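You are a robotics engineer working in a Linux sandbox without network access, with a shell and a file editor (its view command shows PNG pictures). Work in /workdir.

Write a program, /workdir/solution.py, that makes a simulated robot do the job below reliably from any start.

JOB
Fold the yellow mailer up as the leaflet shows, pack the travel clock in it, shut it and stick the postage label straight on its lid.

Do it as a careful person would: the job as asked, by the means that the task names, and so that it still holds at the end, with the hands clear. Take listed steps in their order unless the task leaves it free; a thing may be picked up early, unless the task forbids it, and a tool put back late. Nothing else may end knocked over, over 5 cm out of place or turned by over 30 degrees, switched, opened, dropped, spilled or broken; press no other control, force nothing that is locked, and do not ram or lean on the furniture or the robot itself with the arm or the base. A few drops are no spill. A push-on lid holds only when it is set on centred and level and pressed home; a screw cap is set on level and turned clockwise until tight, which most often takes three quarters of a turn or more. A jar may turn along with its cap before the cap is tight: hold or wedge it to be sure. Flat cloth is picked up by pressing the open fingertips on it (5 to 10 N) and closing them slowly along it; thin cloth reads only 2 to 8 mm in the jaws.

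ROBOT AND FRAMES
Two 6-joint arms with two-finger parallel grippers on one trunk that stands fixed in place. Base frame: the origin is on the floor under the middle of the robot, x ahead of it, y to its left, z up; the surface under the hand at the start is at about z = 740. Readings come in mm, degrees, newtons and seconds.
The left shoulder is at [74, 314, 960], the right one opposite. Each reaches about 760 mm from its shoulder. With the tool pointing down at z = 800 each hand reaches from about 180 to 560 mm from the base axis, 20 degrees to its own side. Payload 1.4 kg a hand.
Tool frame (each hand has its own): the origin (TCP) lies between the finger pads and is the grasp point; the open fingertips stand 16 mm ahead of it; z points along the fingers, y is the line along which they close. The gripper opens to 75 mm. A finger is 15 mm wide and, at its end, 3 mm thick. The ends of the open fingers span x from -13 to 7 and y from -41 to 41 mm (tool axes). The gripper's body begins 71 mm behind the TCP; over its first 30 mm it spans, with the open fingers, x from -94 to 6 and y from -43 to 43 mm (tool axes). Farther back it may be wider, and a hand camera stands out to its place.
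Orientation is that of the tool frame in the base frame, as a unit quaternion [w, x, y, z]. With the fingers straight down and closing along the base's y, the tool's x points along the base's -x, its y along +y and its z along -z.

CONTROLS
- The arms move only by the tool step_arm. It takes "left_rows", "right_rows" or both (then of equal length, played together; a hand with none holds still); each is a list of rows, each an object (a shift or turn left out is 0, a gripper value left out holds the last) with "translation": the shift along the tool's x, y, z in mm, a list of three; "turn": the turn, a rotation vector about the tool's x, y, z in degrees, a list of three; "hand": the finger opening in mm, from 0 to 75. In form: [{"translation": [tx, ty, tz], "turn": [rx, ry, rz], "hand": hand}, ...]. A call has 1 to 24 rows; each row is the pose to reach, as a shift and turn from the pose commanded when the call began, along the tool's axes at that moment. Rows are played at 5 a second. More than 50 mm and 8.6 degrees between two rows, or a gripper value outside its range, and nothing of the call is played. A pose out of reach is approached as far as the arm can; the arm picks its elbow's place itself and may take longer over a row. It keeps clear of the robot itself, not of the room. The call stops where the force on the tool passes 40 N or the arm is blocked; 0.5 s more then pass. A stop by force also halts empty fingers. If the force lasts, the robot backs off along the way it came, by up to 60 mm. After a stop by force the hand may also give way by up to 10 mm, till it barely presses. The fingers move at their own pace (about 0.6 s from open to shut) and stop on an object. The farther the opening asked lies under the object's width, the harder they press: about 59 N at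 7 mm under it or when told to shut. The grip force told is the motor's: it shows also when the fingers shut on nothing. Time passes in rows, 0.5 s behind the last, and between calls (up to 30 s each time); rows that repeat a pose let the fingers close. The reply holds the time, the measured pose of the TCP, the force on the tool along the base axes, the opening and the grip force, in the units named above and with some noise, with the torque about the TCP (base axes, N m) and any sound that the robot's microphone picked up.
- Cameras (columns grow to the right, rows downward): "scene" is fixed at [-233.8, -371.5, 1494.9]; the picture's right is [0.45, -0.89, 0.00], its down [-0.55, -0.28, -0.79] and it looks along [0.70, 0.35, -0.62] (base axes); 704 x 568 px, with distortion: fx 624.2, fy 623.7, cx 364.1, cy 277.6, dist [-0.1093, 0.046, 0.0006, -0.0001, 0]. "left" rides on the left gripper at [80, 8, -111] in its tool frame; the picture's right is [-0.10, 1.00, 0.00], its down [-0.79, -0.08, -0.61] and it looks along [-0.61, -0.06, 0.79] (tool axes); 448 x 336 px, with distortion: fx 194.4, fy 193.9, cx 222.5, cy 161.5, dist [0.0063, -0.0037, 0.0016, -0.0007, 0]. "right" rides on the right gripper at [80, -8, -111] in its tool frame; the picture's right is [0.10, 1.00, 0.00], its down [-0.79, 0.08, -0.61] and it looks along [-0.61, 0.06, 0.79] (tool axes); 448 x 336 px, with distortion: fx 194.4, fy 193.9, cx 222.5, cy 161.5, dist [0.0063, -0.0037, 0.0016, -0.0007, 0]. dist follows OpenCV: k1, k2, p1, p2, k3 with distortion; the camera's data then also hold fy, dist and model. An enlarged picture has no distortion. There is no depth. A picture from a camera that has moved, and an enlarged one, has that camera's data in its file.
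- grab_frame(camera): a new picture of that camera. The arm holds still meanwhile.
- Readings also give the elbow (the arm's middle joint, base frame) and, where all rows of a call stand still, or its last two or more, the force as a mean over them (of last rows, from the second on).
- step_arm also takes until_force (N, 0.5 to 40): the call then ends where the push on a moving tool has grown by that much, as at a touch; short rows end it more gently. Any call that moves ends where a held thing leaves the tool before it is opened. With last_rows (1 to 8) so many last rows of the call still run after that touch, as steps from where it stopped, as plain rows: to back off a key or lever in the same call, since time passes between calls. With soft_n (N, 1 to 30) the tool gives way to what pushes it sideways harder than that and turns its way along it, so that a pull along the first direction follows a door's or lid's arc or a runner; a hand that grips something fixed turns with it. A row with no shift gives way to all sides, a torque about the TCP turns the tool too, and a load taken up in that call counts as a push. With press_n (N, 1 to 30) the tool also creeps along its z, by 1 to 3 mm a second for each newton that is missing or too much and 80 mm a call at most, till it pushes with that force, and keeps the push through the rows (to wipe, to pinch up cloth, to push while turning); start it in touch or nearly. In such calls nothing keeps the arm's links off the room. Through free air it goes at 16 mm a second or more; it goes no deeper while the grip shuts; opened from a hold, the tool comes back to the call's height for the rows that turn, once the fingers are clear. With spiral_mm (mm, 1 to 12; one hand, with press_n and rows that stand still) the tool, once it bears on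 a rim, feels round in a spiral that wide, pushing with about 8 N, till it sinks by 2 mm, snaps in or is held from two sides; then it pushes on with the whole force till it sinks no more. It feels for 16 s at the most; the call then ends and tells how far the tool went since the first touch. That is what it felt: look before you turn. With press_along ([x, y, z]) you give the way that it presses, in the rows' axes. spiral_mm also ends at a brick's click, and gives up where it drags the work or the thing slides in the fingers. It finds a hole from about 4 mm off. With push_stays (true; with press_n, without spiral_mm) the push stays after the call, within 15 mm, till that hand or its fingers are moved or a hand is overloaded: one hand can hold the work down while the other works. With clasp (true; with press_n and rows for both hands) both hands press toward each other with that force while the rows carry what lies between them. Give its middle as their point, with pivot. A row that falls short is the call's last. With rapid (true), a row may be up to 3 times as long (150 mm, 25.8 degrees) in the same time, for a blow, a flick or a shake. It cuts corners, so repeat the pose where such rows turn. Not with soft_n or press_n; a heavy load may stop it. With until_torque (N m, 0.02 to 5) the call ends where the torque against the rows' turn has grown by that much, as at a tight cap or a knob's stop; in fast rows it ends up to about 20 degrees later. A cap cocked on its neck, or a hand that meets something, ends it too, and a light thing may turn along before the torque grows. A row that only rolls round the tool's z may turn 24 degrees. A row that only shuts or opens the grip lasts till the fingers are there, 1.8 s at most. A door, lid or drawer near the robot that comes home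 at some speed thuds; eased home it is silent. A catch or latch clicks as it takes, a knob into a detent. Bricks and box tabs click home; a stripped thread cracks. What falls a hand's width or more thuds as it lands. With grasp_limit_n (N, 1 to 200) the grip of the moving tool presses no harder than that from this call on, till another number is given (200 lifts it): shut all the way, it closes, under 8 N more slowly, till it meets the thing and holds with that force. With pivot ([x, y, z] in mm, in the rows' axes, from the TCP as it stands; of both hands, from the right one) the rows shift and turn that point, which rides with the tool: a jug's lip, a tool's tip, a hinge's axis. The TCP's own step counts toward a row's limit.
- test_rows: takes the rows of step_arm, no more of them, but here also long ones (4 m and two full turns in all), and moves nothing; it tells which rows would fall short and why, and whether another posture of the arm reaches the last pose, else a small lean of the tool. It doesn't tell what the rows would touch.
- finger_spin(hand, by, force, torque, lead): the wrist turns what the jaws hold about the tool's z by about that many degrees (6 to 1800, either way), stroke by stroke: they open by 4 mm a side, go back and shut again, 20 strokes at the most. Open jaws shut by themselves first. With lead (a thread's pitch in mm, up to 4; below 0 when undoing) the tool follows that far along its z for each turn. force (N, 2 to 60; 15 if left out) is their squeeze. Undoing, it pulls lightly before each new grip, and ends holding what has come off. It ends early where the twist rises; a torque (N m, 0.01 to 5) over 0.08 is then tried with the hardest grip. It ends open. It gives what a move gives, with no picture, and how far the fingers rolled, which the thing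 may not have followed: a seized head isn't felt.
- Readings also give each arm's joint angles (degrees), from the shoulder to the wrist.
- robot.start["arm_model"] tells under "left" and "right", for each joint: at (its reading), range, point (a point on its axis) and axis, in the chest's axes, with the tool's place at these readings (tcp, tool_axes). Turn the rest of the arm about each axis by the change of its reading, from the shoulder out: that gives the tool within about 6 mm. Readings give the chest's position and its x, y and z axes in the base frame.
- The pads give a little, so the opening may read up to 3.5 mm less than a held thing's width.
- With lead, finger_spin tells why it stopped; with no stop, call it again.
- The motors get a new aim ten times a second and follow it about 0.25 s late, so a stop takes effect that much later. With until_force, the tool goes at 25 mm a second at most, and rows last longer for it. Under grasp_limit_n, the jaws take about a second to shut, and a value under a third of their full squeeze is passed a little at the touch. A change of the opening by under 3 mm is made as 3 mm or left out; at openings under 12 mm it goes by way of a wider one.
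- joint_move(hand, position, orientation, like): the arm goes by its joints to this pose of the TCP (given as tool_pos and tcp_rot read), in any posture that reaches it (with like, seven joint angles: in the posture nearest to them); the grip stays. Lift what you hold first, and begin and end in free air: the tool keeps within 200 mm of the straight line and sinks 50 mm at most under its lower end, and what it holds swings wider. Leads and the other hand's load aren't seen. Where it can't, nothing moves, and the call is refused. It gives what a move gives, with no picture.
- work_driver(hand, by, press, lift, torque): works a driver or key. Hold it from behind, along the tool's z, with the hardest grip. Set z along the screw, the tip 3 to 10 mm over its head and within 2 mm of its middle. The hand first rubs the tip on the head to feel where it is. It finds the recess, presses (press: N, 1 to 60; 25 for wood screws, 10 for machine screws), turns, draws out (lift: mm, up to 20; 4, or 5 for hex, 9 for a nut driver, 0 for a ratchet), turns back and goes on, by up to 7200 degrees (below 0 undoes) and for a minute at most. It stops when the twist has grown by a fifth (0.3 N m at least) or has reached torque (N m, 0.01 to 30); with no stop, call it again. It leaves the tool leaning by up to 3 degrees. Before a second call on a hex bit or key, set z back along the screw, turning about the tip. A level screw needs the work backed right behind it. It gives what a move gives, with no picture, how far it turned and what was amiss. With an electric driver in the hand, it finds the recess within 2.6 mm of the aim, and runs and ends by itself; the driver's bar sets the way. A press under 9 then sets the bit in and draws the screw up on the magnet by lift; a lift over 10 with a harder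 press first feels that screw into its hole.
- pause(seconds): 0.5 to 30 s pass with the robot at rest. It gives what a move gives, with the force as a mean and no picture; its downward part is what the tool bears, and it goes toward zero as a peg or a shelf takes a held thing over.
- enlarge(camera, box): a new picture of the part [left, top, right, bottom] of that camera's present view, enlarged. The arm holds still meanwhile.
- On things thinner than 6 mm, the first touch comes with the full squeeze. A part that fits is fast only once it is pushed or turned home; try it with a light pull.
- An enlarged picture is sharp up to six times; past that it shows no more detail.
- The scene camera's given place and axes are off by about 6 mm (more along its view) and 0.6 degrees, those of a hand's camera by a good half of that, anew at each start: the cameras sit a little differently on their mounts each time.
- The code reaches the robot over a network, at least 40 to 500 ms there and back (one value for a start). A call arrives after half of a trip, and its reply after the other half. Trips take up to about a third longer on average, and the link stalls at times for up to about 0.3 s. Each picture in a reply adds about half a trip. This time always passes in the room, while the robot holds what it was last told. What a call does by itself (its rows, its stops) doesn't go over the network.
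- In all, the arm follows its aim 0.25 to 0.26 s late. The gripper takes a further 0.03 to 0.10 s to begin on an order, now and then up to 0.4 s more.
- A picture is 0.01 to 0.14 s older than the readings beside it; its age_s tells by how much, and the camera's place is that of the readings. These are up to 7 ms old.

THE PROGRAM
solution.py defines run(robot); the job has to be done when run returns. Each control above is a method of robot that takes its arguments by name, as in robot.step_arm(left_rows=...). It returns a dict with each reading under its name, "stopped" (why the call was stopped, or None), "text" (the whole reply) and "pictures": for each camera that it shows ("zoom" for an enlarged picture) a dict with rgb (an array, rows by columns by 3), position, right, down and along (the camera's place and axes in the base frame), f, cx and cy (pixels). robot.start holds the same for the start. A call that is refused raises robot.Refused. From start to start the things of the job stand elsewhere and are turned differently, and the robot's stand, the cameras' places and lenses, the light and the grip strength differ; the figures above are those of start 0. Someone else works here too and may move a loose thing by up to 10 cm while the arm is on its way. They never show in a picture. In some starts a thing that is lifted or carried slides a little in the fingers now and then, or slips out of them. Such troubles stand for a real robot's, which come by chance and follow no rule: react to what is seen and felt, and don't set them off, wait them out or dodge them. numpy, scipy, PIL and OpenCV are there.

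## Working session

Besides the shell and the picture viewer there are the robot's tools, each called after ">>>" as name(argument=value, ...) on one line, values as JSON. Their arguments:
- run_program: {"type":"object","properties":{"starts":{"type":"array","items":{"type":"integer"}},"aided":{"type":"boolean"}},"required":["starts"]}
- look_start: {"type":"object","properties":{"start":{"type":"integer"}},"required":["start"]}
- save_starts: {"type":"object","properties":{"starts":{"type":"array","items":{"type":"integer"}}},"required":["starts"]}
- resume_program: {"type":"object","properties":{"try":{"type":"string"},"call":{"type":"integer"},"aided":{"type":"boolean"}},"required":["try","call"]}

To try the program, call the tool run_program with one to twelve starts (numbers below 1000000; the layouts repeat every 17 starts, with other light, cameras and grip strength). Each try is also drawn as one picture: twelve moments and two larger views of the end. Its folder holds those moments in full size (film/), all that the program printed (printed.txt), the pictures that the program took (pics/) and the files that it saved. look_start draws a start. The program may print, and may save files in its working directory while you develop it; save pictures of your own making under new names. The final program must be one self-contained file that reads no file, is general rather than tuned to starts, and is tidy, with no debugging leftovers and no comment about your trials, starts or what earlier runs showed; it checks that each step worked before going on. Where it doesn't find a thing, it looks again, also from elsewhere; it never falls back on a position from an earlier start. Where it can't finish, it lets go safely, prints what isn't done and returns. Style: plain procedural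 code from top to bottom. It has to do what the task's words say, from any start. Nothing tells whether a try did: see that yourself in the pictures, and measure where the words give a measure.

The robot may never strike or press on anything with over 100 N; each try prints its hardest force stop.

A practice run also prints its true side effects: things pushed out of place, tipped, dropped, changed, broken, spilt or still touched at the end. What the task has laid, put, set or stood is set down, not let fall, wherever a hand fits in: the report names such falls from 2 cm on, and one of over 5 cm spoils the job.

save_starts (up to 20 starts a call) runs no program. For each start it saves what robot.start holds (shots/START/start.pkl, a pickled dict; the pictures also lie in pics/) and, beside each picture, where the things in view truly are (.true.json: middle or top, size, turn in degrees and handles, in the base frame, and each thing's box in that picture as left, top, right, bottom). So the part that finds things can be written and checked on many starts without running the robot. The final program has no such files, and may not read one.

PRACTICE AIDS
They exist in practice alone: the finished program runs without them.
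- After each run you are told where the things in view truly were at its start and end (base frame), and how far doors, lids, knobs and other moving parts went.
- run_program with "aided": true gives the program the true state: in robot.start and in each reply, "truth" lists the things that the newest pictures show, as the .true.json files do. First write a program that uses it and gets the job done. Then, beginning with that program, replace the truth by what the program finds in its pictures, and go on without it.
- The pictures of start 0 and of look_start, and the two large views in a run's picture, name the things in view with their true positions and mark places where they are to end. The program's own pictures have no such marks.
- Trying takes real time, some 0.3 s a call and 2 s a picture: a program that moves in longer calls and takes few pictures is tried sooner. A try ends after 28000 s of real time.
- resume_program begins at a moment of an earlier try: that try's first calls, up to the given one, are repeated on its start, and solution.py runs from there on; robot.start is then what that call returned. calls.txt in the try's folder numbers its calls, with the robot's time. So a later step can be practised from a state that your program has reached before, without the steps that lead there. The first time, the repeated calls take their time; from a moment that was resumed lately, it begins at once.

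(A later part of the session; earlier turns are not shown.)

```bash
cd /workdir && wc -l src/*.py && cat src/g_fold.py
```

```text
  109 src/a_geom.py
  277 src/b_arm.py
   63 src/c_vis.py
  134 src/d_blank.py
  123 src/e_cal.py
  206 src/f_fit.py
  383 src/g_fold.py
  132 src/h_shut.py
  246 src/i_things.py
  172 src/j_main.py
 1845 total
# ---------------------------------------------------------------- folding

# A crease springs back the less, the longer it is held.
SET_TIME = 15


def own(side, p):
    """A point or direction in the mailer's frame, given with x toward the hand's own side."""
    return np.array([SIGN[side] * p[0], p[1], p[2]], float)


def pad(side, gap=0, x=6.5, z=17.4):
    """A point on the outer finger's pad (the inner finger's with a negative gap); by default its foremost corner."""
    return np.array([x, -SIGN[side] * gap / 2, z])


def at(side, p, heading=90, lean=0, tilt=0, point=None):
    """Tool pose that puts a point of the tool at a place on the mailer (x toward the hand's own side)."""
    return S['M'] @ tip_at(own(side, p), rot(Z, 90) @ hand_axes(side, heading, lean, tilt), pad(side) if point is None else point)


def raised(T, height):
    return pose([0, 0, height]) @ T


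def rise(side, height, hand=None):
    go(side, raised(S['aim'][side], height), hand)


def parked(side):
    return at(side, (165, -20, 135), 60, 25)


def shifted(T, x=0, y=0, z=0):
    """A pose shifted along the mailer's axes."""
    return pose(S['M'][:3, :3] @ [x, y, z]) @ T


def hold_down(side, x, y, gap=50, lean=40, force=16, heading=90, before=0, z=CARD):
    """Press the mailer on the table with both fingertips, coming down that much before the place."""
    T = at(side, (x, y, z), heading, lean)
    go(side, [shifted(T, 0, -before, 70), shifted(T, 0, -before, 12), raised(T, 8)], gap)
    go(side, [raised(T, -1), (T, -force * Z)], rows=3)


def let_up(side, height=70, before=0):
    T = S['aim'][side]
    go(side, [(T, S['push'][side][2] / 2 * Z), T, raised(T, 3), raised(T, 8), shifted(T, 0, -before, 12), shifted(T, 0, -before, height)])


def catch_edge(side, x, y, heading, finger, gap, force):
    """Get a fingertip under a flat panel: press the pad on its edge and rock the finger on the table."""
    inward = finger * np.array([-cosd(heading), -sind(heading), 0])
    push = own(side, force * inward)

    def stance(past, z, lean=0, tilt=10, turn=10):
        return at(side, np.array([x, y, z]) + past * inward, heading + finger * turn, lean, finger * tilt, pad(side, finger * gap))
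    go(side, [stance(-11, 50), stance(-10, 8)], gap)
    go(side, [(stance(past, 0), share * push - 2.5 * Z) for past, share in ((-10, 0), (2, .4), (-1, 1))], mm=4, rows=3)
    go(side, [(stance(-1, 0, 22, 10, 9), push - 1.5 * Z), (stance(1, 0, 38, 26, 0), push)], rows=4)


def turn_up(side, x, y, heading, finger, length, force, top, seconds=0, start=0):
    """Get a finger behind a panel's free edge, turn the panel up about its crease and let it spring back."""
    gap = 40 if heading < 45 else 32
    inward = finger * np.array([-cosd(heading), -sind(heading), 0])

    def stance(a, load=1, back=0):
        out, along = sind(a) * Z - cosd(a) * inward, cosd(a) * Z + sind(a) * inward
        overlap = np.interp(a, [45, 85], [5, 10]) * out if start < 10 else 12 * (sind(max(a, 60)) * Z - cosd(max(a, 60)) * inward)
        p = np.array([x, y, CARD / 2]) + (length - back) * inward + length * out - overlap - 2 * along
        push = force * np.interp(a, [0, 130], [.75, 1.3]) * along - np.interp(a, [20, 45, 85], [3.5, 2.2, 0]) * out
        tilt = finger * np.interp(a, [50, 95, 130], [26, 0, -10])
        return at(side, p, heading, 38, tilt, pad(side, finger * gap)), own(side, load * push)
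    if start < 10:
        catch_edge(side, x, y, heading, finger, gap, force + 3.6)
    else:
        outside = stance(start, 0, 15)[0]
        go(side, [raised(outside, 28), outside], gap)
        go(side, [stance(start, 0), stance(start + 3, .8)], mm=6, rows=2)
    go(side, [stance(a) for a in np.linspace(max(25, start), top, int(top / 12))], mm=6)
    if seconds:
        wait(seconds)
    go(side, [stance(.85 * top, .6), stance(.7 * top, .3), stance(.55 * top, 0), stance(.35 * top, 0), stance(.35 * top, 0, 22)], rows=2)


def reach_axes(side, places):
    """An orientation, as upright as may be, in which the shut fingertips reach all these places with room to spare."""
    for lean in (10, 0, 22, 34, -10):
        for heading in (30, 60, 5, 85):
            R = hand_axes(side, heading, lean)
            if all(wrist_points(side, tip_at(p + d, R)) is not None for p in places for d in (0, 70 * Z, (-25, 0, -25))):
                return R
    return None


def touch_spots(goal):
    """For each hand a spot on the flat blank, far from the other hand's, with its way to the goal and the hand's orientation."""
    spots = [(x, y, CARD) for x, y in mirrored([(115, 0), (165, 0), (105, 75), (60, -70), (55, 150), (30, 205)])]
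    here, there, middle = apply(S['M'], spots), apply(goal, spots), apply(S['M'], [0, 50, 0])

    def rank(pair):
        apart = min(here[pair[0], 1] - here[pair[1], 1], there[pair[0], 1] - there[pair[1], 1], 215)
        return .2 * np.linalg.norm(here[pair] - middle, axis=1).sum() + .3 * np.linalg.norm(here[pair].mean(0) - middle) - apart
    for pair in sorted(map(list, np.ndindex(len(spots), len(spots))), key=rank)[:14]:
        turns = [reach_axes(side, [1.2 * here[k] - .2 * there[k], 1.35 * there[k] - .35 * here[k]]) for side, k in zip(SIDES, pair)]
        if all(R is not None for R in turns):
            return zip(SIDES, here[pair], there[pair] - here[pair], turns)
    raise Failed('the flat mailer is out of reach')


def slide_blank(goal):
    """Drag the flat blank to a place with two fingertips. It follows them by about 70 %, so go in strokes."""
    marks = [(-110, 0, 0), (110, 0, 0), (0, 150, 0)]
    for _ in range(14):
        miss = np.linalg.norm(apply(goal, marks) - apply(S['M'], marks), axis=1).max()
        if miss < 14:
            return
        downs, strokes = [], []
        for side, p, d, R in touch_spots(between(S['M'], goal, min(1, 80 / miss))):
            A, B = tip_at(p - .2 * d, R, pad(side)), tip_at(p + 1.2 * d + 4 * d / miss, R, pad(side))
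            push = S['M'][:3, :3].T @ (2.2 * d / max(np.linalg.norm(d), 8) - 6 * Z)
            downs.append([raised(A, 60), raised(A, 8)])
            strokes.append([(A, -6 * Z), (A, push), (B, push), (B, -4 * Z), raised(B, 12)])
        move(*downs, hands=(0, 0))
        move(*strokes, mm=15, rows=2)
        find_blank()
    raise Failed('the flat mailer could not be slid to the working place')


def take_front_wall(side, height, lean):
    T = at(side, (45, -51.5 - height * cosd(S['angles']['front']), height), 90, lean, S['angles']['front'] - 89)
    go(side, raised(T, 85 - height), 30)
    go(side, [T, (T, None, 0)], rows=3)


def slide_box(goal):
    """Slide the mailer to a place: by its front wall while the lid is open, else between both hands."""
    if S['angles']['lid'] < 20:
        go('left', parked('left'))
        take_front_wall('right', 35, 28)
        go('right', goal @ inv(S['M']) @ S['aim']['right'], mm=8, rows=3)
        S['M'] = goal
        back_out('right')
        return
    for M, stops, mm in ((S['M'], ((125, 80, 0), (110, 32, 0)), 35), (S['M'], ((91, 32, 0), (90, 32, 3)), 6),
                         (goal, ((90, 32, 3),), 8), (goal, ((90, 32, 0), (110, 32, 0), (125, 80, 0)), 15)):
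        S['M'] = M
        move(*[[(at(side, (x, -8, z), 90, 20, -15, pad(side, 0, -3)), own(side, -force * X), 50) for x, z, force in stops]
               for side in SIDES], mm=mm, rows=3)


def raise_wing():
    move(at('left', (140, 110, 80), 10, 5, 10), at('right', (60, 135, 90), 90, 35))
    hold_down('right', 35, 148, 70, 35, 20)
    turn_up('left', 116.8, 156, 0, 1, 40.2, 2.4, 88)
    rise('left', 50)
    let_up('right', 70)
    S['angles']['left wing'] = 45


def break_creases():
    """Lift the blank by its left wing against the held front wall, then against the held floor."""
    def handle(a, crease=51.5, x=92, load=0):
        T = S['M'] @ about([0, crease, CARD / 2], X, a) @ inv(S['M']) @ on_panel('left wing', -x, 158)
        return T @ tip_at([0, 0, 0], rot(Z, 4) @ axes(X, x=-Y)), load * np.array([0, -sind(a), cosd(a)])

    def drag(x):
        S['M'] = flat(x, S['place'][1, 3], -90)
        go('left', handle(0), mm=10, rows=3)
    move(raised(handle(0, x=150)[0], 40), at('right', (60, -60, 90), 90, 38))
    go('left', [handle(0, x=135), handle(0)], 22, mm=20)
    grip('left', 0)
    drag(max(S['place'][0, 3], S['edge'] + 82))
    hold_down('right', 30, -70, 14, 38, 20)
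    go('left', [handle(a, -51.5, load=1) for a in (15, 30, 45, 57, 68, 68, 68, 68)] + [handle(a, -51.5) for a in (54, 40, 26)], mm=25)
    let_up('right', 50)
    go('left', handle(0), mm=25)
    drag(S['place'][0, 3])
    hold_down('right', 0, 5, 50, 38, 16)
    go('left', [handle(a, load=1.8) for a in (15, 32, 50, 68)], mm=15, hold=10)
    go('left', [handle(50), handle(33)], mm=15)
    grip('left', 22)
    go('left', handle(33, x=150))
    let_up('right', 90)
    rise('left', 50)
    S['angles'].update(front=27, back=32)


def twist_wing(side, angle, rest):
    """Take a wing of the upright lid by its faces and turn it to an angle, then back to where it will rest."""
    def handle(a, r=27):
        T = on_panel(name, SIGN[side] * (76.6 + r), 163, angles={name: a})
        return T @ pose(R=axes(own(side, (-1, -1, 0)), x=own(side, (1, -1, 0))))
    name = side + ' wing'
    now = S['angles'].get(name, 0)
    go(side, [raised(handle(now, 75), 15), handle(now)], 36)
    grip(side, 0)
    go(side, [handle(a) for a in np.linspace(now, angle, 9)[1:]], hold=8)
    go(side, [handle(a) for a in np.linspace(angle, rest, 4)[1:]])
    grip(side, 30)
    go(side, raised(handle(rest, 75), 15))
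    S['angles'][name] = rest


def set_back_wall():
    def behind(a, x=86):
        r, drop = (133, 20) if a < 90 else (113, 0)
        T = at('right', (x, 56 + r * cosd(a), r * sind(a) - drop), np.interp(a, [45, 90], [90, 100]), 38)
        return T, np.interp(a - rest, [0, 15, 100], [0, 1.6, 2.1]) * np.array([0, -sind(max(a, 90)), cosd(max(a, 90))])
    rest = S['angles']['back']
    first = pose(S['M'][:3, 1] * 16) @ behind(rest)[0]
    move(at('left', (180, 0, 90), 90, 35), [at('right', (120, 40, 120), 90, 38), pose(S['M'][:3, :3] @ [25, 0, 55]) @ first])
    hold_down('left', 172, 0, 70, 35, 25)
    go('right', first, 0)
    go('right', [behind(a) for a in np.linspace(rest, 90, 5)], mm=15)
    go('right', [behind(a) for a in np.linspace(102, 148, 5)], mm=15)
    wait(SET_TIME)
    go('right', [(behind(a)[0], None) for a in (130, 110, 90, 68)] + [behind(68, 140)[0]], mm=20)
    let_up('left')
    S['angles']['back'] = 82


def watch(side, target=(70, 0, 25), heading=45, lean=28, distance=120):
    """Tool pose from which the hand's camera sees a place past the fingertips."""
    return at(side, target, heading, lean, point=[0, 0, 16 + distance])


def set_front_wall():
    move(at('left', (100, -35, 90), 70, 34), at('right', (90, -70, 90), 90, 38), hands=(14, 32))
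    hold_down('left', 42, 11, 14, 36, 25, 70, 35)
    turn_up('right', 45, -99.6, 90, -1, 48.1, 4, 146, SET_TIME, S['angles']['front'])
    rise('right', 60)
    go('right', parked('right'))
    let_up('left', 70, 30)
    S['angles']['front'] = 82


def hold_box(side):
    """Make room with the other hand, then press on the floor between the walls, or on the front wall once that is fast."""
    go(OTHER[side], at(OTHER[side], (160, -25, 110), 45, 20))
    if 'front' in S['locked']:
        take_front_wall(side, 25, 36)
        go(side, S['aim'][side], push=-15 * Z, rows=3)
    else:
        hold_down(side, 45, -12, 24, 31, 20, 81, 9)


def release_box(side, height=70):
    if 'front' in S['locked']:
        back_out(side, 30, 55)
    else:
        let_up(side, height)


def fold_ear(side, wall):
    """Sweep an ear far past its right angle with a fingertip, low down so that its wall stays put."""
    def stance(a, load=1, r=39, wider=0):
        T = inv(S['M']) @ on_panel(name, SIGN[side] * (84.9 + r), np.interp(a, [0, 70], [63, 70]) * way, -2, {name: a})
        if wall == 'back':
            posture = 0, np.interp(a, [0, 50], [0, 38]), 26
        else:
            posture = 88, np.interp(a, [0, 80], [20, 44]), np.interp(a, [60, 120], [-27, -12])
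        gap = 0 if wall == 'back' else 32 + wider
        return at(side, own(side, T[:3, 3]), *posture, pad(side, -gap, 3)), load * np.interp(a, [0, 15, 130], [0, 1, 1.5]) * T[:3, 2], gap
    name, way = '%s %s ear' % (side, wall), 1 if wall == 'back' else -1
    first = stance(-14, 0, 66, 20)
    go(side, [(raised(first[0], 60), *first[1:]), first, stance(-21, 0, 42, 20)])
    go(side, [stance(a) for a in (0, 20, 40, 60, 80, 100, 116, 130)], rows=2)
    wait(SET_TIME)
    go(side, [stance(115, .5), stance(90, 0), stance(65, 0), stance(45, 0), raised(stance(45)[0], 60)])
    S['angles'][name] = 83


def fold_ears(side):
    hold_box(OTHER[side])
    if S['angles'][side + ' wing'] > 22:
        twist_wing(side, -25, 5)
    for wall in ('front', 'back'):
        if S['angles']['%s %s ear' % (side, wall)] < 72:
            go(side, at(side, (150, -25, 105), 50, 20))
            fold_ear(side, wall)
    go(side, watch(side, (95, 0, 25), 60))
    release_box(OTHER[side])


def raise_side_wall(side):
    hold_box(OTHER[side])
    turn_up(side, 193, 0, 0, 1, 104.5, 1.1, 95)
    rise(side, 60)
    release_box(OTHER[side])
    S['angles'].update({side + ' outer': 43, side + ' top': 3, side + ' inner': 3})


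def rolling(side, outer, roll, tilt, force, gap, r=41, inward=0):
    """The hand with its inner fingertip on the inner wall, at these angles of the outer wall and of the roll."""
    top = min(.7 * roll, 75)
    T = inv(S['M']) @ on_panel(side + ' inner', SIGN[side] * (143.1 + r), 0, -2,
                               {side + ' outer': outer, side + ' top': top, side + ' inner': roll - top})
    return at(side, own(side, T[:3, 3]), 0, 34, tilt, pad(side, -gap)), force * T[:3, 2] - own(side, inward * X), gap


def roll_side_wall(side):
    """Stand the side wall up with the inner finger and roll it over the ears."""
    rest, roll = S['angles'][side + ' outer'], S['angles'][side + ' top'] + S['angles'][side + ' inner']
    if roll < 45:
        first = rolling(side, max(rest - 18, 10), 0, 22, 0, 14, 56)
        go(side, [raised(first[0], 50), first], 14)
        go(side, [rolling(side, *p) for p in ((rest - 5, 0, 22, .5, 14, 41, 1), (70, 8, 20, 1.1, 14), (86, 16, 15, 1.2, 14))], mm=10)
        go(side, [rolling(side, 86, 16 + gap / 8, 15, 1.2, gap) for gap in range(20, 57, 6)])
        way = [(86, 50, 15, 1.5, 56), (86, 75, 15, 1.8, 56), (86, 95, 15, 2, 56)]
    else:
        first = rolling(side, rest - 6, roll - 6, 24, 0, 64)
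        go(side, [raised(first[0], 40), first], 64)
        way = [(rest + 6, roll, 24, 1, 52), (78, roll, 18, 1.8, 52)]
    go(side, [rolling(side, *p) for p in way + [(86, 110, 15, 2.2, 56), (86, 125, 15, 2.2, 56), (88, 135, 10, 1, 45)]], mm=6)


def pinch_side_wall(side):
    way = [rolling(side, 89, a, tilt, 1, gap) for a, tilt, gap in ((150, 6, 34), (162, 3, 26))]
    go(side, way + [(at(side, (84, 0, 11), 0, 33, 1), -2 * Z, gap) for gap in (18, 0)], rows=3)
    grip(side, 0, grasp_limit_n=30)


def stand_wall(side, wall):
    """Take the front or back wall by its ear and turn it upright."""
    def handle(a, bend=70):
        R = axes(-way * own(side, (sind(lean), cosd(lean), 0)), x=way * own(side, X))
        return on_panel(ear, SIGN[side] * (124 + 3 * way), 69 * way, angles={wall: a, ear: bend}) @ tip_at([0, 0, 0], R, pad(side))
    way, now, ear = 1 if wall == 'back' else -1, S['angles'][wall], '%s %s ear' % (side, wall)
    lean = 31 + 12 * way
    for bend in (70, 48):
        go(side, [handle(90, bend) @ pose(-58 * Z), handle(now, bend)], 34 - 4 * way)
        grip(side, 0)
        if opening(side) > 1:
            break
    go(side, [(handle(a), -f * Z) for a, f in ((now, 3), ((now + 90) / 2, 8), (91, 10), (90, 1))] + [handle(90, 86)], rows=2)
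    grip(side, 22)
    go(side, [handle(90, 80) @ pose(-20 * Z), handle(90, 68) @ pose(-50 * Z)])
    S['angles'][wall] = max(now, 82)


def seating(side, a, gap=None):
    return at(side, (80, -3, 11 - a / 8), 0, 31, -a, pad(side, -(gap or 9 + .6 * a)))


def seat_tab(side):
    """Rock the pinch inward: the inner fingertip rubs the inner wall down until its tab sits in the slot."""
    go(side, (S['aim'][side], -10 * Z), rows=3, grasp_limit_n=36)
    for angles in ((4, 8), (12, 16), (20, 24)):
        go(side, [(seating(side, a), own(side, (2, 0, -18))) for a in angles], rows=3)


def leave_side_wall(side):
    grip(side, 34)
    go(side, seating(side, 20, 34), 42, rows=3, grasp_limit_n=200)
    go(side, [at(side, (82, -5, 40), 0, 34, -5), at(side, (86, -5, 80), 0, 34)], 60)


def lock_side_wall(side):
    """Roll a side wall over the ears and seat its tab; the other hand stands the front and back walls up if they are still loose."""
    other, clicks = OTHER[side], S['clicks']
    loose = [wall for wall in ('front', 'back') if wall not in S['locked']]
    hold_box(other)
    roll_side_wall(side)
    S['angles'].update({side + ' outer': 52, side + ' top': 33, side + ' inner': 70, side + ' front ear': 82, side + ' back ear': 82})
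    release_box(other, 62)
    for wall in loose:
        stand_wall(other, wall)
    go(other, parked(other))
    pinch_side_wall(side)
    for again in range(3):
        if again:
            go(side, (seating(side, 0), -6 * Z), rows=4, grasp_limit_n=30)
        for wall in loose:
            stand_wall(other, wall)
        go(other, parked(other))
        seat_tab(side)
        if S['clicks'] > clicks:
            S['locked'] |= {side + part for part in (' outer', ' top', ' inner', ' front ear', ' back ear')} | {'front', 'back'}
            S['angles'].update(dict.fromkeys(S['locked'], 90))
            break
    leave_side_wall(side)
```

```bash
cd /workdir && cat src/j_main.py
```

```text
# ---------------------------------------------------------------- the job

def inspect(ranges=None, shapes=()):
    """Look at the mailer with both hands, from other places too if it is not made out."""
    low, shapes = S['angles']['back'] < 55, [dict(S['angles']), *shapes]
    for aside, heading, distance in ((0, 45, 120), (25, 25, 150), (35, 65, 140)):
        attempt(move, *[(watch(side, (70 + aside, 70 * low, 25), heading, 28, distance), None, 75) for side in SIDES])
        anchor()
        views = [prepare(look(side)) for side in SIDES]
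        if survey(views, ranges or {}, shapes) > .7:
            return views
    raise Failed('the mailer is not in the shape expected')


def keep_in_place():
    """Bring the mailer back to the working place if it has wandered off; the later steps allow more slack."""
    off, slack = inv(S['place']) @ S['M'], 1 + ('right outer' in S['locked']) + (S['angles']['lid'] > 60)
    if S['angles']['front'] > 60 and not (abs(off[0, 3]) < 12 * slack and -6 - slack < off[1, 3] < 17 * slack and abs(yaw_of(off)) < 4 * slack):
        attempt(slide_box, S['place'])
        inspect({'lid': (20, 92), 'tuck': (30, 102)} if S['angles']['lid'] > 20 else None)


def attempt(step, *args):
    """Do a step; where an arm is held up, let go and give None."""
    try:
        return step(*args)
    except Halted:
        let_go()


def perform(ranges, step, *args):
    """Do a step on the mailer and look at what came of it; ranges tells which creases may have moved and how far."""
    keep_in_place()
    before = dict(S['angles'])
    attempt(step, *args)
    return inspect(ranges, [before, {name: (angle + S['angles'][name]) / 2 for name, angle in before.items()}])


def achieve(least, ranges, step, *args):
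    """Repeat a step until the pictures show these creases folded at least so far."""
    for tries_left in range(5, -1, -1):
        if all(S['angles'][name] >= angle for name, angle in least.items()):
            return
        if tries_left:
            perform({**{name: (-8, 100) for name in least}, **ranges}, step, *args)
    raise Failed('these parts would not stay folded: ' + ', '.join(least))


def table_edge(views):
    """How far ahead the table begins, in front of the working place."""
    x, y = np.meshgrid(np.arange(210, max(apply(S['M'], RIM)[:, 0].min() + 20, 240), 2), np.arange(-40, 161, 20))
    edges = []
    for view in views:
        light = np.log(10 + sample(np.float32(view['rgb'].max(2)), project(view, np.dstack([x, y, np.full(x.shape, TABLE)]))))
        places, heights = strongest(light[:, 6:] - light[:, :-6], x[0, 3:-3])
        edges += list(np.where(heights > .15, places, 0))
    return np.median(edges)


def prepare_table():
    """Slide the blank to where both hands reach all round it, clear of the label feeder and of the clock."""
    calibrate(4, 45)
    feeder = apply(seek('right', spot_label, 'label'), [(e[0], e[1] + 39, 0) for e in edge_points(rectangle([120, 124]), 8)])
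    clock = seek('left', spot_clock, 'clock')[:3, 3]
    S['edge'] = table_edge(find_blank())
    x = np.clip(S['edge'] + 52, 365, 380)
    least = np.max(feeder[:, 1] + np.interp(feeder[:, 0] - x, [5, 40, 170, 200], [282, 238, 226, 130]))
    most = clock[1] - np.interp(clock[0] - x, [70, 120], [265, 205])
    y = np.clip(max(least, min(50, most)), 0, 200)
    note('place', S['edge'], least, most, x, y)
    if y > most:
        attempt(move_clock, [x + 120, max(clock[1], y + 225)])
        find_blank()
    S['place'] = flat(x, y, -90)
    slide_blank(flat(max(328, S['edge'] + 12), y, -90))
    calibrate(11, 0)


def raise_walls():
    achieve({'left wing': 30}, {}, raise_wing)
    achieve({'back': 22, 'front': 11}, {'left wing': (20, 72)}, break_creases)
    achieve({'back': 70}, {'lid': (-8, 24), 'left wing': (20, 72)}, set_back_wall)
    achieve({'front': 70}, {}, set_front_wall)


def ears(side, value):
    return {side + ' front ear': value, side + ' back ear': value}


def turn_ears_in(side):
    achieve(ears(side, 60), {'front': (54, 86), 'back': (58, 86), side + ' wing': (-20, 60)}, fold_ears, side)


def close_sides():
    S['place'][0, 3] = np.interp(S['place'][1, 3], [110, 190], [388, 380])
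    for side in SIDES:
        turn_ears_in(side)
    for side in SIDES:
        for _ in range(4):
            if S['angles'][side + ' outer'] < 25:
                turn_ears_in(side)
                achieve({side + ' outer': 25}, {}, raise_side_wall, side)
            perform({side + ' outer': (0, 92), side + ' inner': (0, 120), **ears(OTHER[side], (20, 100))}, lock_side_wall, side)
            if side + ' outer' in S['locked']:
                break
        else:
            raise Failed('the %s wall did not click home' % side)


def pack():
    S['place'] = flat(380, np.clip(S['place'][1, 3], 20, 90), -90)
    for _ in range(4):
        if clock_packed(perform({'left wing': (-40, 40), 'right wing': (-40, 40)}, pack_clock)):
            return
    raise Failed('the clock did not get into the mailer')


def shut():
    for side in SIDES:
        achieve({side + ' wing': 68}, {}, fold_wing, side)
    achieve({'tuck': 47}, {'lid': (-8, 24)}, bend_tuck)
    for _ in range(4):
        achieve({'lid': 66}, {'tuck': (30, 102)}, lower_lid)
        attempt(press_lid)
        inspect({'lid': (20, 92), 'tuck': (30, 102)})
        if S['angles']['lid'] > 85:
            return
    raise Failed('the lid would not stay shut')


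def stick_label():
    for _ in range(3):
        L = attempt(take_label)
        if L is not None:
            attempt(lay_label, L)
            if all(fit_label(view, label_goal(), LYING) is None for view in inspect()):
                raise Failed('the label does not lie flat on the lid')
            return
    raise Failed('the label could not be taken from the feeder')


def let_go():
    """Take the load off both hands, open them and bring them up and away."""
    for side in SIDES:
        settle(side)
    for way in ('open', 'back', 'up', 'away'):
        for side in SIDES:
            T, gap = S['aim'][side], opening(side) + 22 * (opening(side) > S['hand'][side] + 1)
            stop = {'open': [T, (T, None, gap)], 'back': raised(T @ pose(-25 * Z), 15), 'up': raised(T, max(0, 930 - T[2, 3])),
                    'away': (tip_at([300, 50 - SIGN[side] * 270, 970], hand_axes(side, 20, 15)), None, 75)}[way]
            try:
                go(side, stop, rows=3, grasp_limit_n=200)
            except Halted:
                settle(side)
    anchor()


def run(robot):
    steps = [(prepare_table, 'laying out the blank'), (raise_walls, 'raising the front and back walls'),
             (close_sides, 'closing the side walls'), (pack, 'packing the clock'), (shut, 'shutting the lid'),
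             (stick_label, 'sticking on the label')]
    begin(robot)
    try:
        while steps:
            steps[0][0]()
            steps.pop(0)
        print('The mailer is folded, packed, shut and labelled.')
    except (Failed, robot.Refused) as trouble:
        print('Stopped: %s. Not done: %s.' % (trouble, ', '.join(name for _, name in steps)))
    let_go()
```

```bash
cd /workdir && cat src/a_geom.py src/b_arm.py
```

```text
import re

import cv2
import numpy as np
from scipy.ndimage import map_coordinates
from scipy.optimize import least_squares
from scipy.spatial.transform import Rotation

SIDES = ('left', 'right')
SIGN = {'left': -1, 'right': 1}
OTHER = {'left': 'right', 'right': 'left'}
X, Y, Z = np.eye(3)
TABLE = 740.0
TIP = np.array([0.0, 0.0, 16.0])
S = {}


class Failed(Exception):
    """A step of the job could not be done."""


class Halted(Failed):
    """An arm met something or could not go where it was sent."""


# ---------------------------------------------------------------- geometry

def unit(v):
    v = np.asarray(v, float)
    return v / np.linalg.norm(v)


def cosd(a):
    return np.cos(np.radians(a))


def sind(a):
    return np.sin(np.radians(a))


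def rot(axis, degrees):
    return cv2.Rodrigues(unit(axis) * np.radians(degrees))[0]


def rotvec(R):
    """Rotation vector in degrees."""
    return np.degrees(Rotation.from_matrix(R).as_rotvec())


def pose(p=(0, 0, 0), R=None):
    T = np.eye(4)
    T[:3, 3] = p
    if R is not None:
        T[:3, :3] = R
    return T


def inv(T):
    return pose(-T[:3, :3].T @ T[:3, 3], T[:3, :3].T)


def apply(T, points):
    return np.asarray(points, float) @ T[:3, :3].T + T[:3, 3]


def twist(d):
    """Pose from a shift (mm) and a rotation vector (degrees)."""
    return pose(d[:3], cv2.Rodrigues(np.radians(np.asarray(d[3:6], float)))[0])


def untwist(T):
    return np.r_[T[:3, 3], rotvec(T[:3, :3])]


def about(point, axis, degrees):
    R = rot(axis, degrees)
    return pose(np.asarray(point, float) - R @ np.asarray(point, float), R)


def flat(x, y, yaw, z=TABLE):
    return pose([x, y, z], rot(Z, yaw))


def yaw_of(T):
    return np.degrees(np.arctan2(T[1, 0], T[0, 0]))


def wrap(angle, period=360):
    return (angle + period / 2) % period - period / 2


def axes(z, x=None, y=None):
    """Tool orientation from its z axis and the rough direction of its x or y axis."""
    z = unit(z)
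    x = np.cross(y, z) if x is None else np.asarray(x, float)
    x = unit(x - z * np.dot(x, z))
    return np.stack([x, np.cross(z, x), z], 1)


def tip_at(p, R, point=TIP):
    """Tool pose that puts a point of the tool at p."""
    return pose(np.asarray(p, float) - R @ np.asarray(point, float), R)


def between(A, B, t):
    R = A[:3, :3] @ cv2.Rodrigues(np.radians(t * rotvec(A[:3, :3].T @ B[:3, :3])))[0]
    return tip_at((1 - t) * apply(A, TIP) + t * apply(B, TIP), R)


# ---------------------------------------------------------------- arms

JOINTS = [0, 1, 3, 4, 5, 6]
STIFFNESS = np.array([80, 80, 80, 10, 10, 10.])
# The soft wrist joints trail the others, so they are commanded ahead by this share of a row.
WRIST_LEAD = np.array([0, 0, 0, .44, .44, .44])
# An arm's calibration: joint offsets, base pose, camera mount, sag per N m, link stretch.
CAL_SPREAD = np.r_[1.3, 2, 2, 3, 2, 3, 8, 5, 4, .4, .5, .4, 3.5, 3, 3.5, .3, .4, .3, .1, .15, .8, .4, .7, .7]


def chain(side, q, stretch=(0, 0)):
    """Tool pose, joint points and joint axes of the nominal arm."""
    m = S['model'][side]
    T, points, directions = pose(S['chest']), [], []
    for k in range(6):
        if k in (2, 3):
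            T = T @ pose(stretch[k - 2] * unit(m['point'][k] - m['point'][k - 1]))
        points.append(apply(T, m['point'][k]))
        directions.append(T[:3, :3] @ m['axis'][k])
        T = T @ about(m['point'][k], m['axis'][k], q[k] - m['at'][k])
    return T @ m['tool'], np.array(points), np.array(directions)


def weight_torque(side, q):
    """Rough torque of the arm's own weight on each joint."""
    T, p, a = chain(side, q)
    centres = np.array([p[0], (p[1] + p[2]) / 2, (p[2] + p[3]) / 2, p[4], p[5], apply(T, [-44, 0, -85])])
    weights = np.array([0, 1.47, .98, .47, .4, .7]) * 9.81e-3
    levers = [weights[k:] @ (centres[k:] - p[k]) for k in range(6)]
    return np.array([r[0] * a[k, 1] - r[1] * a[k, 0] for k, r in enumerate(levers)])


def true_chain(side, q, cal, torque):
    T, p, a = chain(side, q + cal[:6] + np.r_[0, cal[18:22], 0] * torque, cal[22:24])
    shoulder = pose(p[0])
    B = shoulder @ twist(cal[6:12]) @ inv(shoulder)
    return B @ T, apply(B, p), a @ B[:3, :3].T


def solve(side, goal, q):
    """Joint readings at which the tool truly stands at the goal, and how far it falls short."""
    m = S['model'][side]
    q = np.array(q, float)
    for _ in range(25):
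        T, p, a = true_chain(side, q, S['cal'][side], weight_torque(side, q))
        tip = apply(T, TIP)
        miss = np.r_[apply(goal, TIP) - tip, rotvec(goal[:3, :3] @ T[:3, :3].T)]
        jac = np.c_[np.radians(np.cross(a, tip - p)), a].T
        for _ in range(2):
            step = np.linalg.solve(jac.T @ jac + 1e-3 * np.eye(6), jac.T @ miss)
            jac = jac * ~(((q <= m['low']) & (step < 0)) | ((q >= m['high']) & (step > 0)))
        step *= min(1, 15 / max(np.abs(step).max(), 1e-9))
        q, before = np.clip(q + step, m['low'], m['high']), q
        if np.abs(q - before).max() < .05:
            break
    return q, np.linalg.norm(miss)


def joints(side):
    return np.array(S['reply'][side + '_joint angles'], float)[JOINTS]


def read_pose(side):
    w, x, y, z = S['reply'][side + '_tcp_rot']
    return pose(S['reply'][side + '_tool_pos'], Rotation.from_quat([x, y, z, w]).as_matrix())


def reading(side):
    """The arm's joint angles, their loads, and what the read pose has beyond these rounded angles."""
    q = joints(side)
    return q, weight_torque(side, q), inv(chain(side, q)[0]) @ read_pose(side)


def tool(side, read=None, cal=None):
    """Where the tool truly is, by the readings and the calibration."""
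    q, torque, fine = read or reading(side)
    return true_chain(side, q, S['cal'][side] if cal is None else cal, torque)[0] @ fine


def opening(side):
    return S['reply'][side + '_opening']


def settle(side):
    """Go on from where the tool is."""
    S['q'][side] = joints(side)
    S['aim'][side] = tool(side)
    S['push'][side] = np.zeros(3)


def begin(robot):
    start = robot.start
    S.update(robot=robot, reply=start, chest=np.round(start['chest position']), clicks=0, locked=set(), adrift=set(),
             angles=dict.fromkeys(NAMES[1:], 0))
    for key in ('model', 'cal', 'mount', 'cmd', 'q', 'aim', 'hand', 'way', 'lag', 'lags', 'push'):
        S[key] = {}
    for side in SIDES:
        m = start['arm_model'][side]
        limits = np.array(m['range'], float)[JOINTS]
        S['model'][side] = {
            'at': np.array(m['at'], float)[JOINTS], 'point': np.array(m['point'], float)[JOINTS],
            'axis': np.array([unit(m['axis'][j]) for j in JOINTS]), 'low': limits[:, 0] + [3, 3, 15, 3, 3, 3],
            'high': limits[:, 1] - 3,
            'tool': pose(m['tcp'], Rotation.from_matrix(np.array(m['tool_axes']).T).as_matrix())}
        S['cal'][side] = np.zeros(len(CAL_SPREAD))
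        S['mount'][side] = inv(read_pose(side)) @ camera_pose(start['pictures'][side])
        S['hand'][side] = opening(side)
        S['way'][side] = np.zeros(6)
        S['lag'][side] = np.zeros((3, 6))
        S['lags'][side] = []
        S['cmd'][side] = read_pose(side)
        settle(side)


def command(side, goal, push):
    """The joint angles to command so that the soft arm comes to rest at the goal, its fingertips pushing with that force."""
    q = solve(side, goal, S['q'][side])[0]
    S['way'][side] = np.clip(S['way'][side] + (q - S['q'][side]) / .15, -1, 1)
    S['q'][side] = q
    friction, sag, bias = S['lag'][side]
    T, p, a = chain(side, q)
    strain = np.degrees(np.cross(a, apply(T, TIP) - p) @ push / 1000 / STIFFNESS)
    return q + friction * S['way'][side] + sag * weight_torque(side, q) + bias + strain


def learn_lag(side):
    """With the arm at rest in free air, update its joints' friction and sag."""
    q = joints(side)
    T, p, a = chain(side, q)
    now, cmd = read_pose(side), S['cmd'][side]
    jac = np.c_[np.radians(np.cross(a, now[:3, 3] - p)), a].T
    behind = np.linalg.solve(jac, np.r_[cmd[:3, 3] - now[:3, 3], rotvec(cmd[:3, :3] @ now[:3, :3].T)])
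    S['lags'][side].append((behind, S['way'][side].copy(), weight_torque(side, q)))
    behind, way, torque = map(np.array, zip(*S['lags'][side]))
    for k in range(6):
        A = np.r_[np.c_[way[:, k], torque[:, k], np.ones(len(way))], np.diag([.7, .5, 1.])]
        S['lag'][side][:, k] = np.linalg.lstsq(A, np.r_[np.clip(behind[:, k], -2.5, 2.5), .15, 0, 0], rcond=None)[0]


def cut_rows(targets):
    """Cut the way through the commanded poses into rows, each with the number of targets that it has reached."""
    rows, last = [], dict(S['cmd'])
    for i, target in enumerate(targets[:25]):
        moves = [untwist(inv(last[side]) @ T) for side, (T, _) in target.items()]
        parts = 1 + int(max(max(np.linalg.norm(d[:3]) / 47, np.linalg.norm(d[3:]) / 8.3) for d in moves))
        for k in range(1, parts + 1):
            rows.append((i + k // parts, {side: (between(last[side], T, k / parts), hand) for side, (T, hand) in target.items()}))
        last.update({side: T for side, (T, _) in target.items()})
    return rows[:24 if len(rows) <= 24 else 20]


def send(rows, options):
    """Play rows of commanded poses in one call. Gives the number of targets reached."""
    arguments = {}
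    for _, row in rows:
        for side, (T, hand) in row.items():
            d = untwist(inv(S['cmd'][side]) @ T)
            arguments.setdefault(side + '_rows', []).append({'translation': d[:3].tolist(), 'turn': d[3:].tolist()})
            if hand is not None:
                arguments[side + '_rows'][-1]['hand'] = S['hand'][side] = float(np.clip(hand, 0, 75))
    S['reply'] = S['robot'].step_arm(**arguments, **options)
    S['clicks'] += 'click' in S['reply']['text']
    if S['reply']['stopped']:
        S['cmd'] = {side: read_pose(side) for side in SIDES}
        heard()
        parted = re.search(r'row (\d+) \((\w+) hand\): the held thing left', S['reply']['stopped'])
        if parted and opening(parted[2]) > 1:
            return max(0, rows[int(parted[1]) - 1][0] - 1)
        raise Halted('an arm was stopped')
    short = re.search(r'(\w+) hand out of reach.*?row (\d+): [^;]*; short by ([\d.]+) mm and ([\d.]+) deg', S['reply']['text'])
    for reached, row in rows[:int(short[2]) if short else None]:
        before = dict(S['cmd'])
        S['cmd'].update({side: T for side, (T, _) in row.items()})
    heard()
    if short:
        side, miss = short[1], np.hypot(float(short[3]), float(short[4]))
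        length = np.linalg.norm(untwist(inv(before[side]) @ S['cmd'][side]))
        S['cmd'][side] = between(S['cmd'][side], before[side], miss / max(length, miss, 1))
        S['adrift'].add(side)
        if miss > 4:
            raise Halted('an arm fell short')
    return reached


def anchor():
    """In free air, command a tool's pose outright if a row that fell short has left it uncertain."""
    for side in sorted(S['adrift']):
        x, y, z, w = Rotation.from_matrix(S['cmd'][side][:3, :3]).as_quat()
        try:
            S['reply'] = S['robot'].joint_move(hand=side, position=S['cmd'][side][:3, 3].tolist(), orientation=[w, x, y, z],
                                               like=S['reply'][side + '_joint angles'])
        except S['robot'].Refused:
            continue
        S['adrift'].remove(side)


def play(paths, **options):
    """Play paths (side: list of (true pose, opening, push)) together."""
    goals = [{side: path[min(i, len(path) - 1)] for side, path in paths.items()} for i in range(max(map(len, paths.values())))]
    angles = []
    for goal in goals:
        angles.append({side: command(side, T, push) for side, (T, _, push) in goal.items()})
        planned(goal)
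    targets = [{side: (chain(side, q[side] + WRIST_LEAD * (later[side] - q[side]))[0], goal[side][1]) for side in paths}
               for goal, q, later in zip(goals, angles, angles[1:] + angles[-1:])]
    for side in paths:
        S['aim'][side], _, S['push'][side] = paths[side][-1]
    resting = {side: (T, None) for side, T in S['cmd'].items()}
    while targets:
        targets = targets[send(cut_rows(targets), options):]
        if S['reply']['stopped']:
            targets = [{**resting, **target} for target in targets]


def move(left=None, right=None, hands=(None, None), pushes=(None, None), mm=35, rows=1, hold=0, **options):
    """Move either or both tools through a pose or a list of poses, at most mm a row and at least rows a leg.

    A pose in a list may be a tuple (pose, push) or (pose, push, opening). Pushes are in the mailer's axes."""
    ways = {}
    for side, way, hand, push in zip(SIDES, (left, right), hands, pushes):
        if way is not None:
            ways[side] = [(S['aim'][side], S['push'][side], None)]
            for stop in way if isinstance(way, list) else [way]:
                T, force, gap = (stop + (hand,))[:3] if isinstance(stop, tuple) else (stop, push, hand)
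                ways[side].append((T, np.zeros(3) if force is None else S['M'][:3, :3] @ force, gap))
    paths = {side: [] for side in ways}
    for i in range(1, max(map(len, ways.values()))):
        legs = {side: (way[min(i - 1, len(way) - 1)], way[min(i, len(way) - 1)]) for side, way in ways.items()}
        count = max(rows, 1 + int(max(max(np.linalg.norm(apply(b[0], TIP) - apply(a[0], TIP)) / (mm + .01),
                                          np.linalg.norm(untwist(inv(a[0]) @ b[0])[3:]) / 7.6) for a, b in legs.values())))
        for side, (a, b) in legs.items():
            paths[side] += [(between(a[0], b[0], t), b[2], a[1] + t * (b[1] - a[1])) for t in np.arange(1, count + 1) / count]
    return play({side: path + path[-1:] * hold for side, path in paths.items()}, **options)


def go(side, way, hand=None, push=None, **options):
    return move(**{side: way}, hands=(hand, hand), pushes=(push, push), **options)


def grip(side, hand, rows=2, **options):
    return play({side: [(S['aim'][side], hand, S['push'][side])] * rows}, **options)


def wait(seconds):
    S['reply'] = S['robot'].pause(seconds=seconds)
    heard()


def hand_axes(side, heading, lean=0, tilt=0, roll=0):
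    """Fingers down, leaning toward a heading (degrees inward from straight ahead), the camera behind them.

    A tilt turns the pad of the outer finger upward."""
    R = rot(Z, SIGN[side] * heading) @ rot(X, SIGN[side] * tilt) @ rot(Y, -lean) @ axes(-Z, x=-X)
    return R @ rot(Z, -SIGN[side] * roll)


def hand_parts(gap):
    """The hand's shape in the tool frame, as the corners of convex parts."""
    def block(xs, ys, zs):
        return [(x, y, z) for x in xs for y in ys for z in zs]
    sections = [(16.5, -3, 2), (-20, -37, 9), (-38, -53, 17), (-52, -90, 27), (-66, -90, 27)]
    parts = [block((-92, 8), (-45, 45), (-66, -86)), block((-70, -18), (-26, 26), (-86, -200)),
             block((-18, 105), (-20, 20), (-104, -138))]
    for s in (-1, 1):
        parts += [[p for z, x, y in sections[k:k + 2] for p in block((x, 7.5), (s * gap / 2, s * (gap / 2 + y)), (z,))] for k in range(4)]
    return np.array(parts, float)


def wrist_points(side, T, gap=0):
    """Where the wrist would be with the tool at T; None if that is out of reach or the hand would meet the trunk."""
    q, short = solve(side, T, [SIGN[side] * 35, 50, 70, 60, 90, 0])
    corners, wrist = apply(T, hand_parts(gap).reshape(-1, 3)), chain(side, q)[1][3:]
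    if short > 1 or wrist[0, 0] < 160 or ((corners[:, 0] < 170) & (corners[:, 2] < 855)).any():
        return None
    return np.r_[wrist, apply(T, [[-44, 0, -70], [50, 0, -120]])]
```

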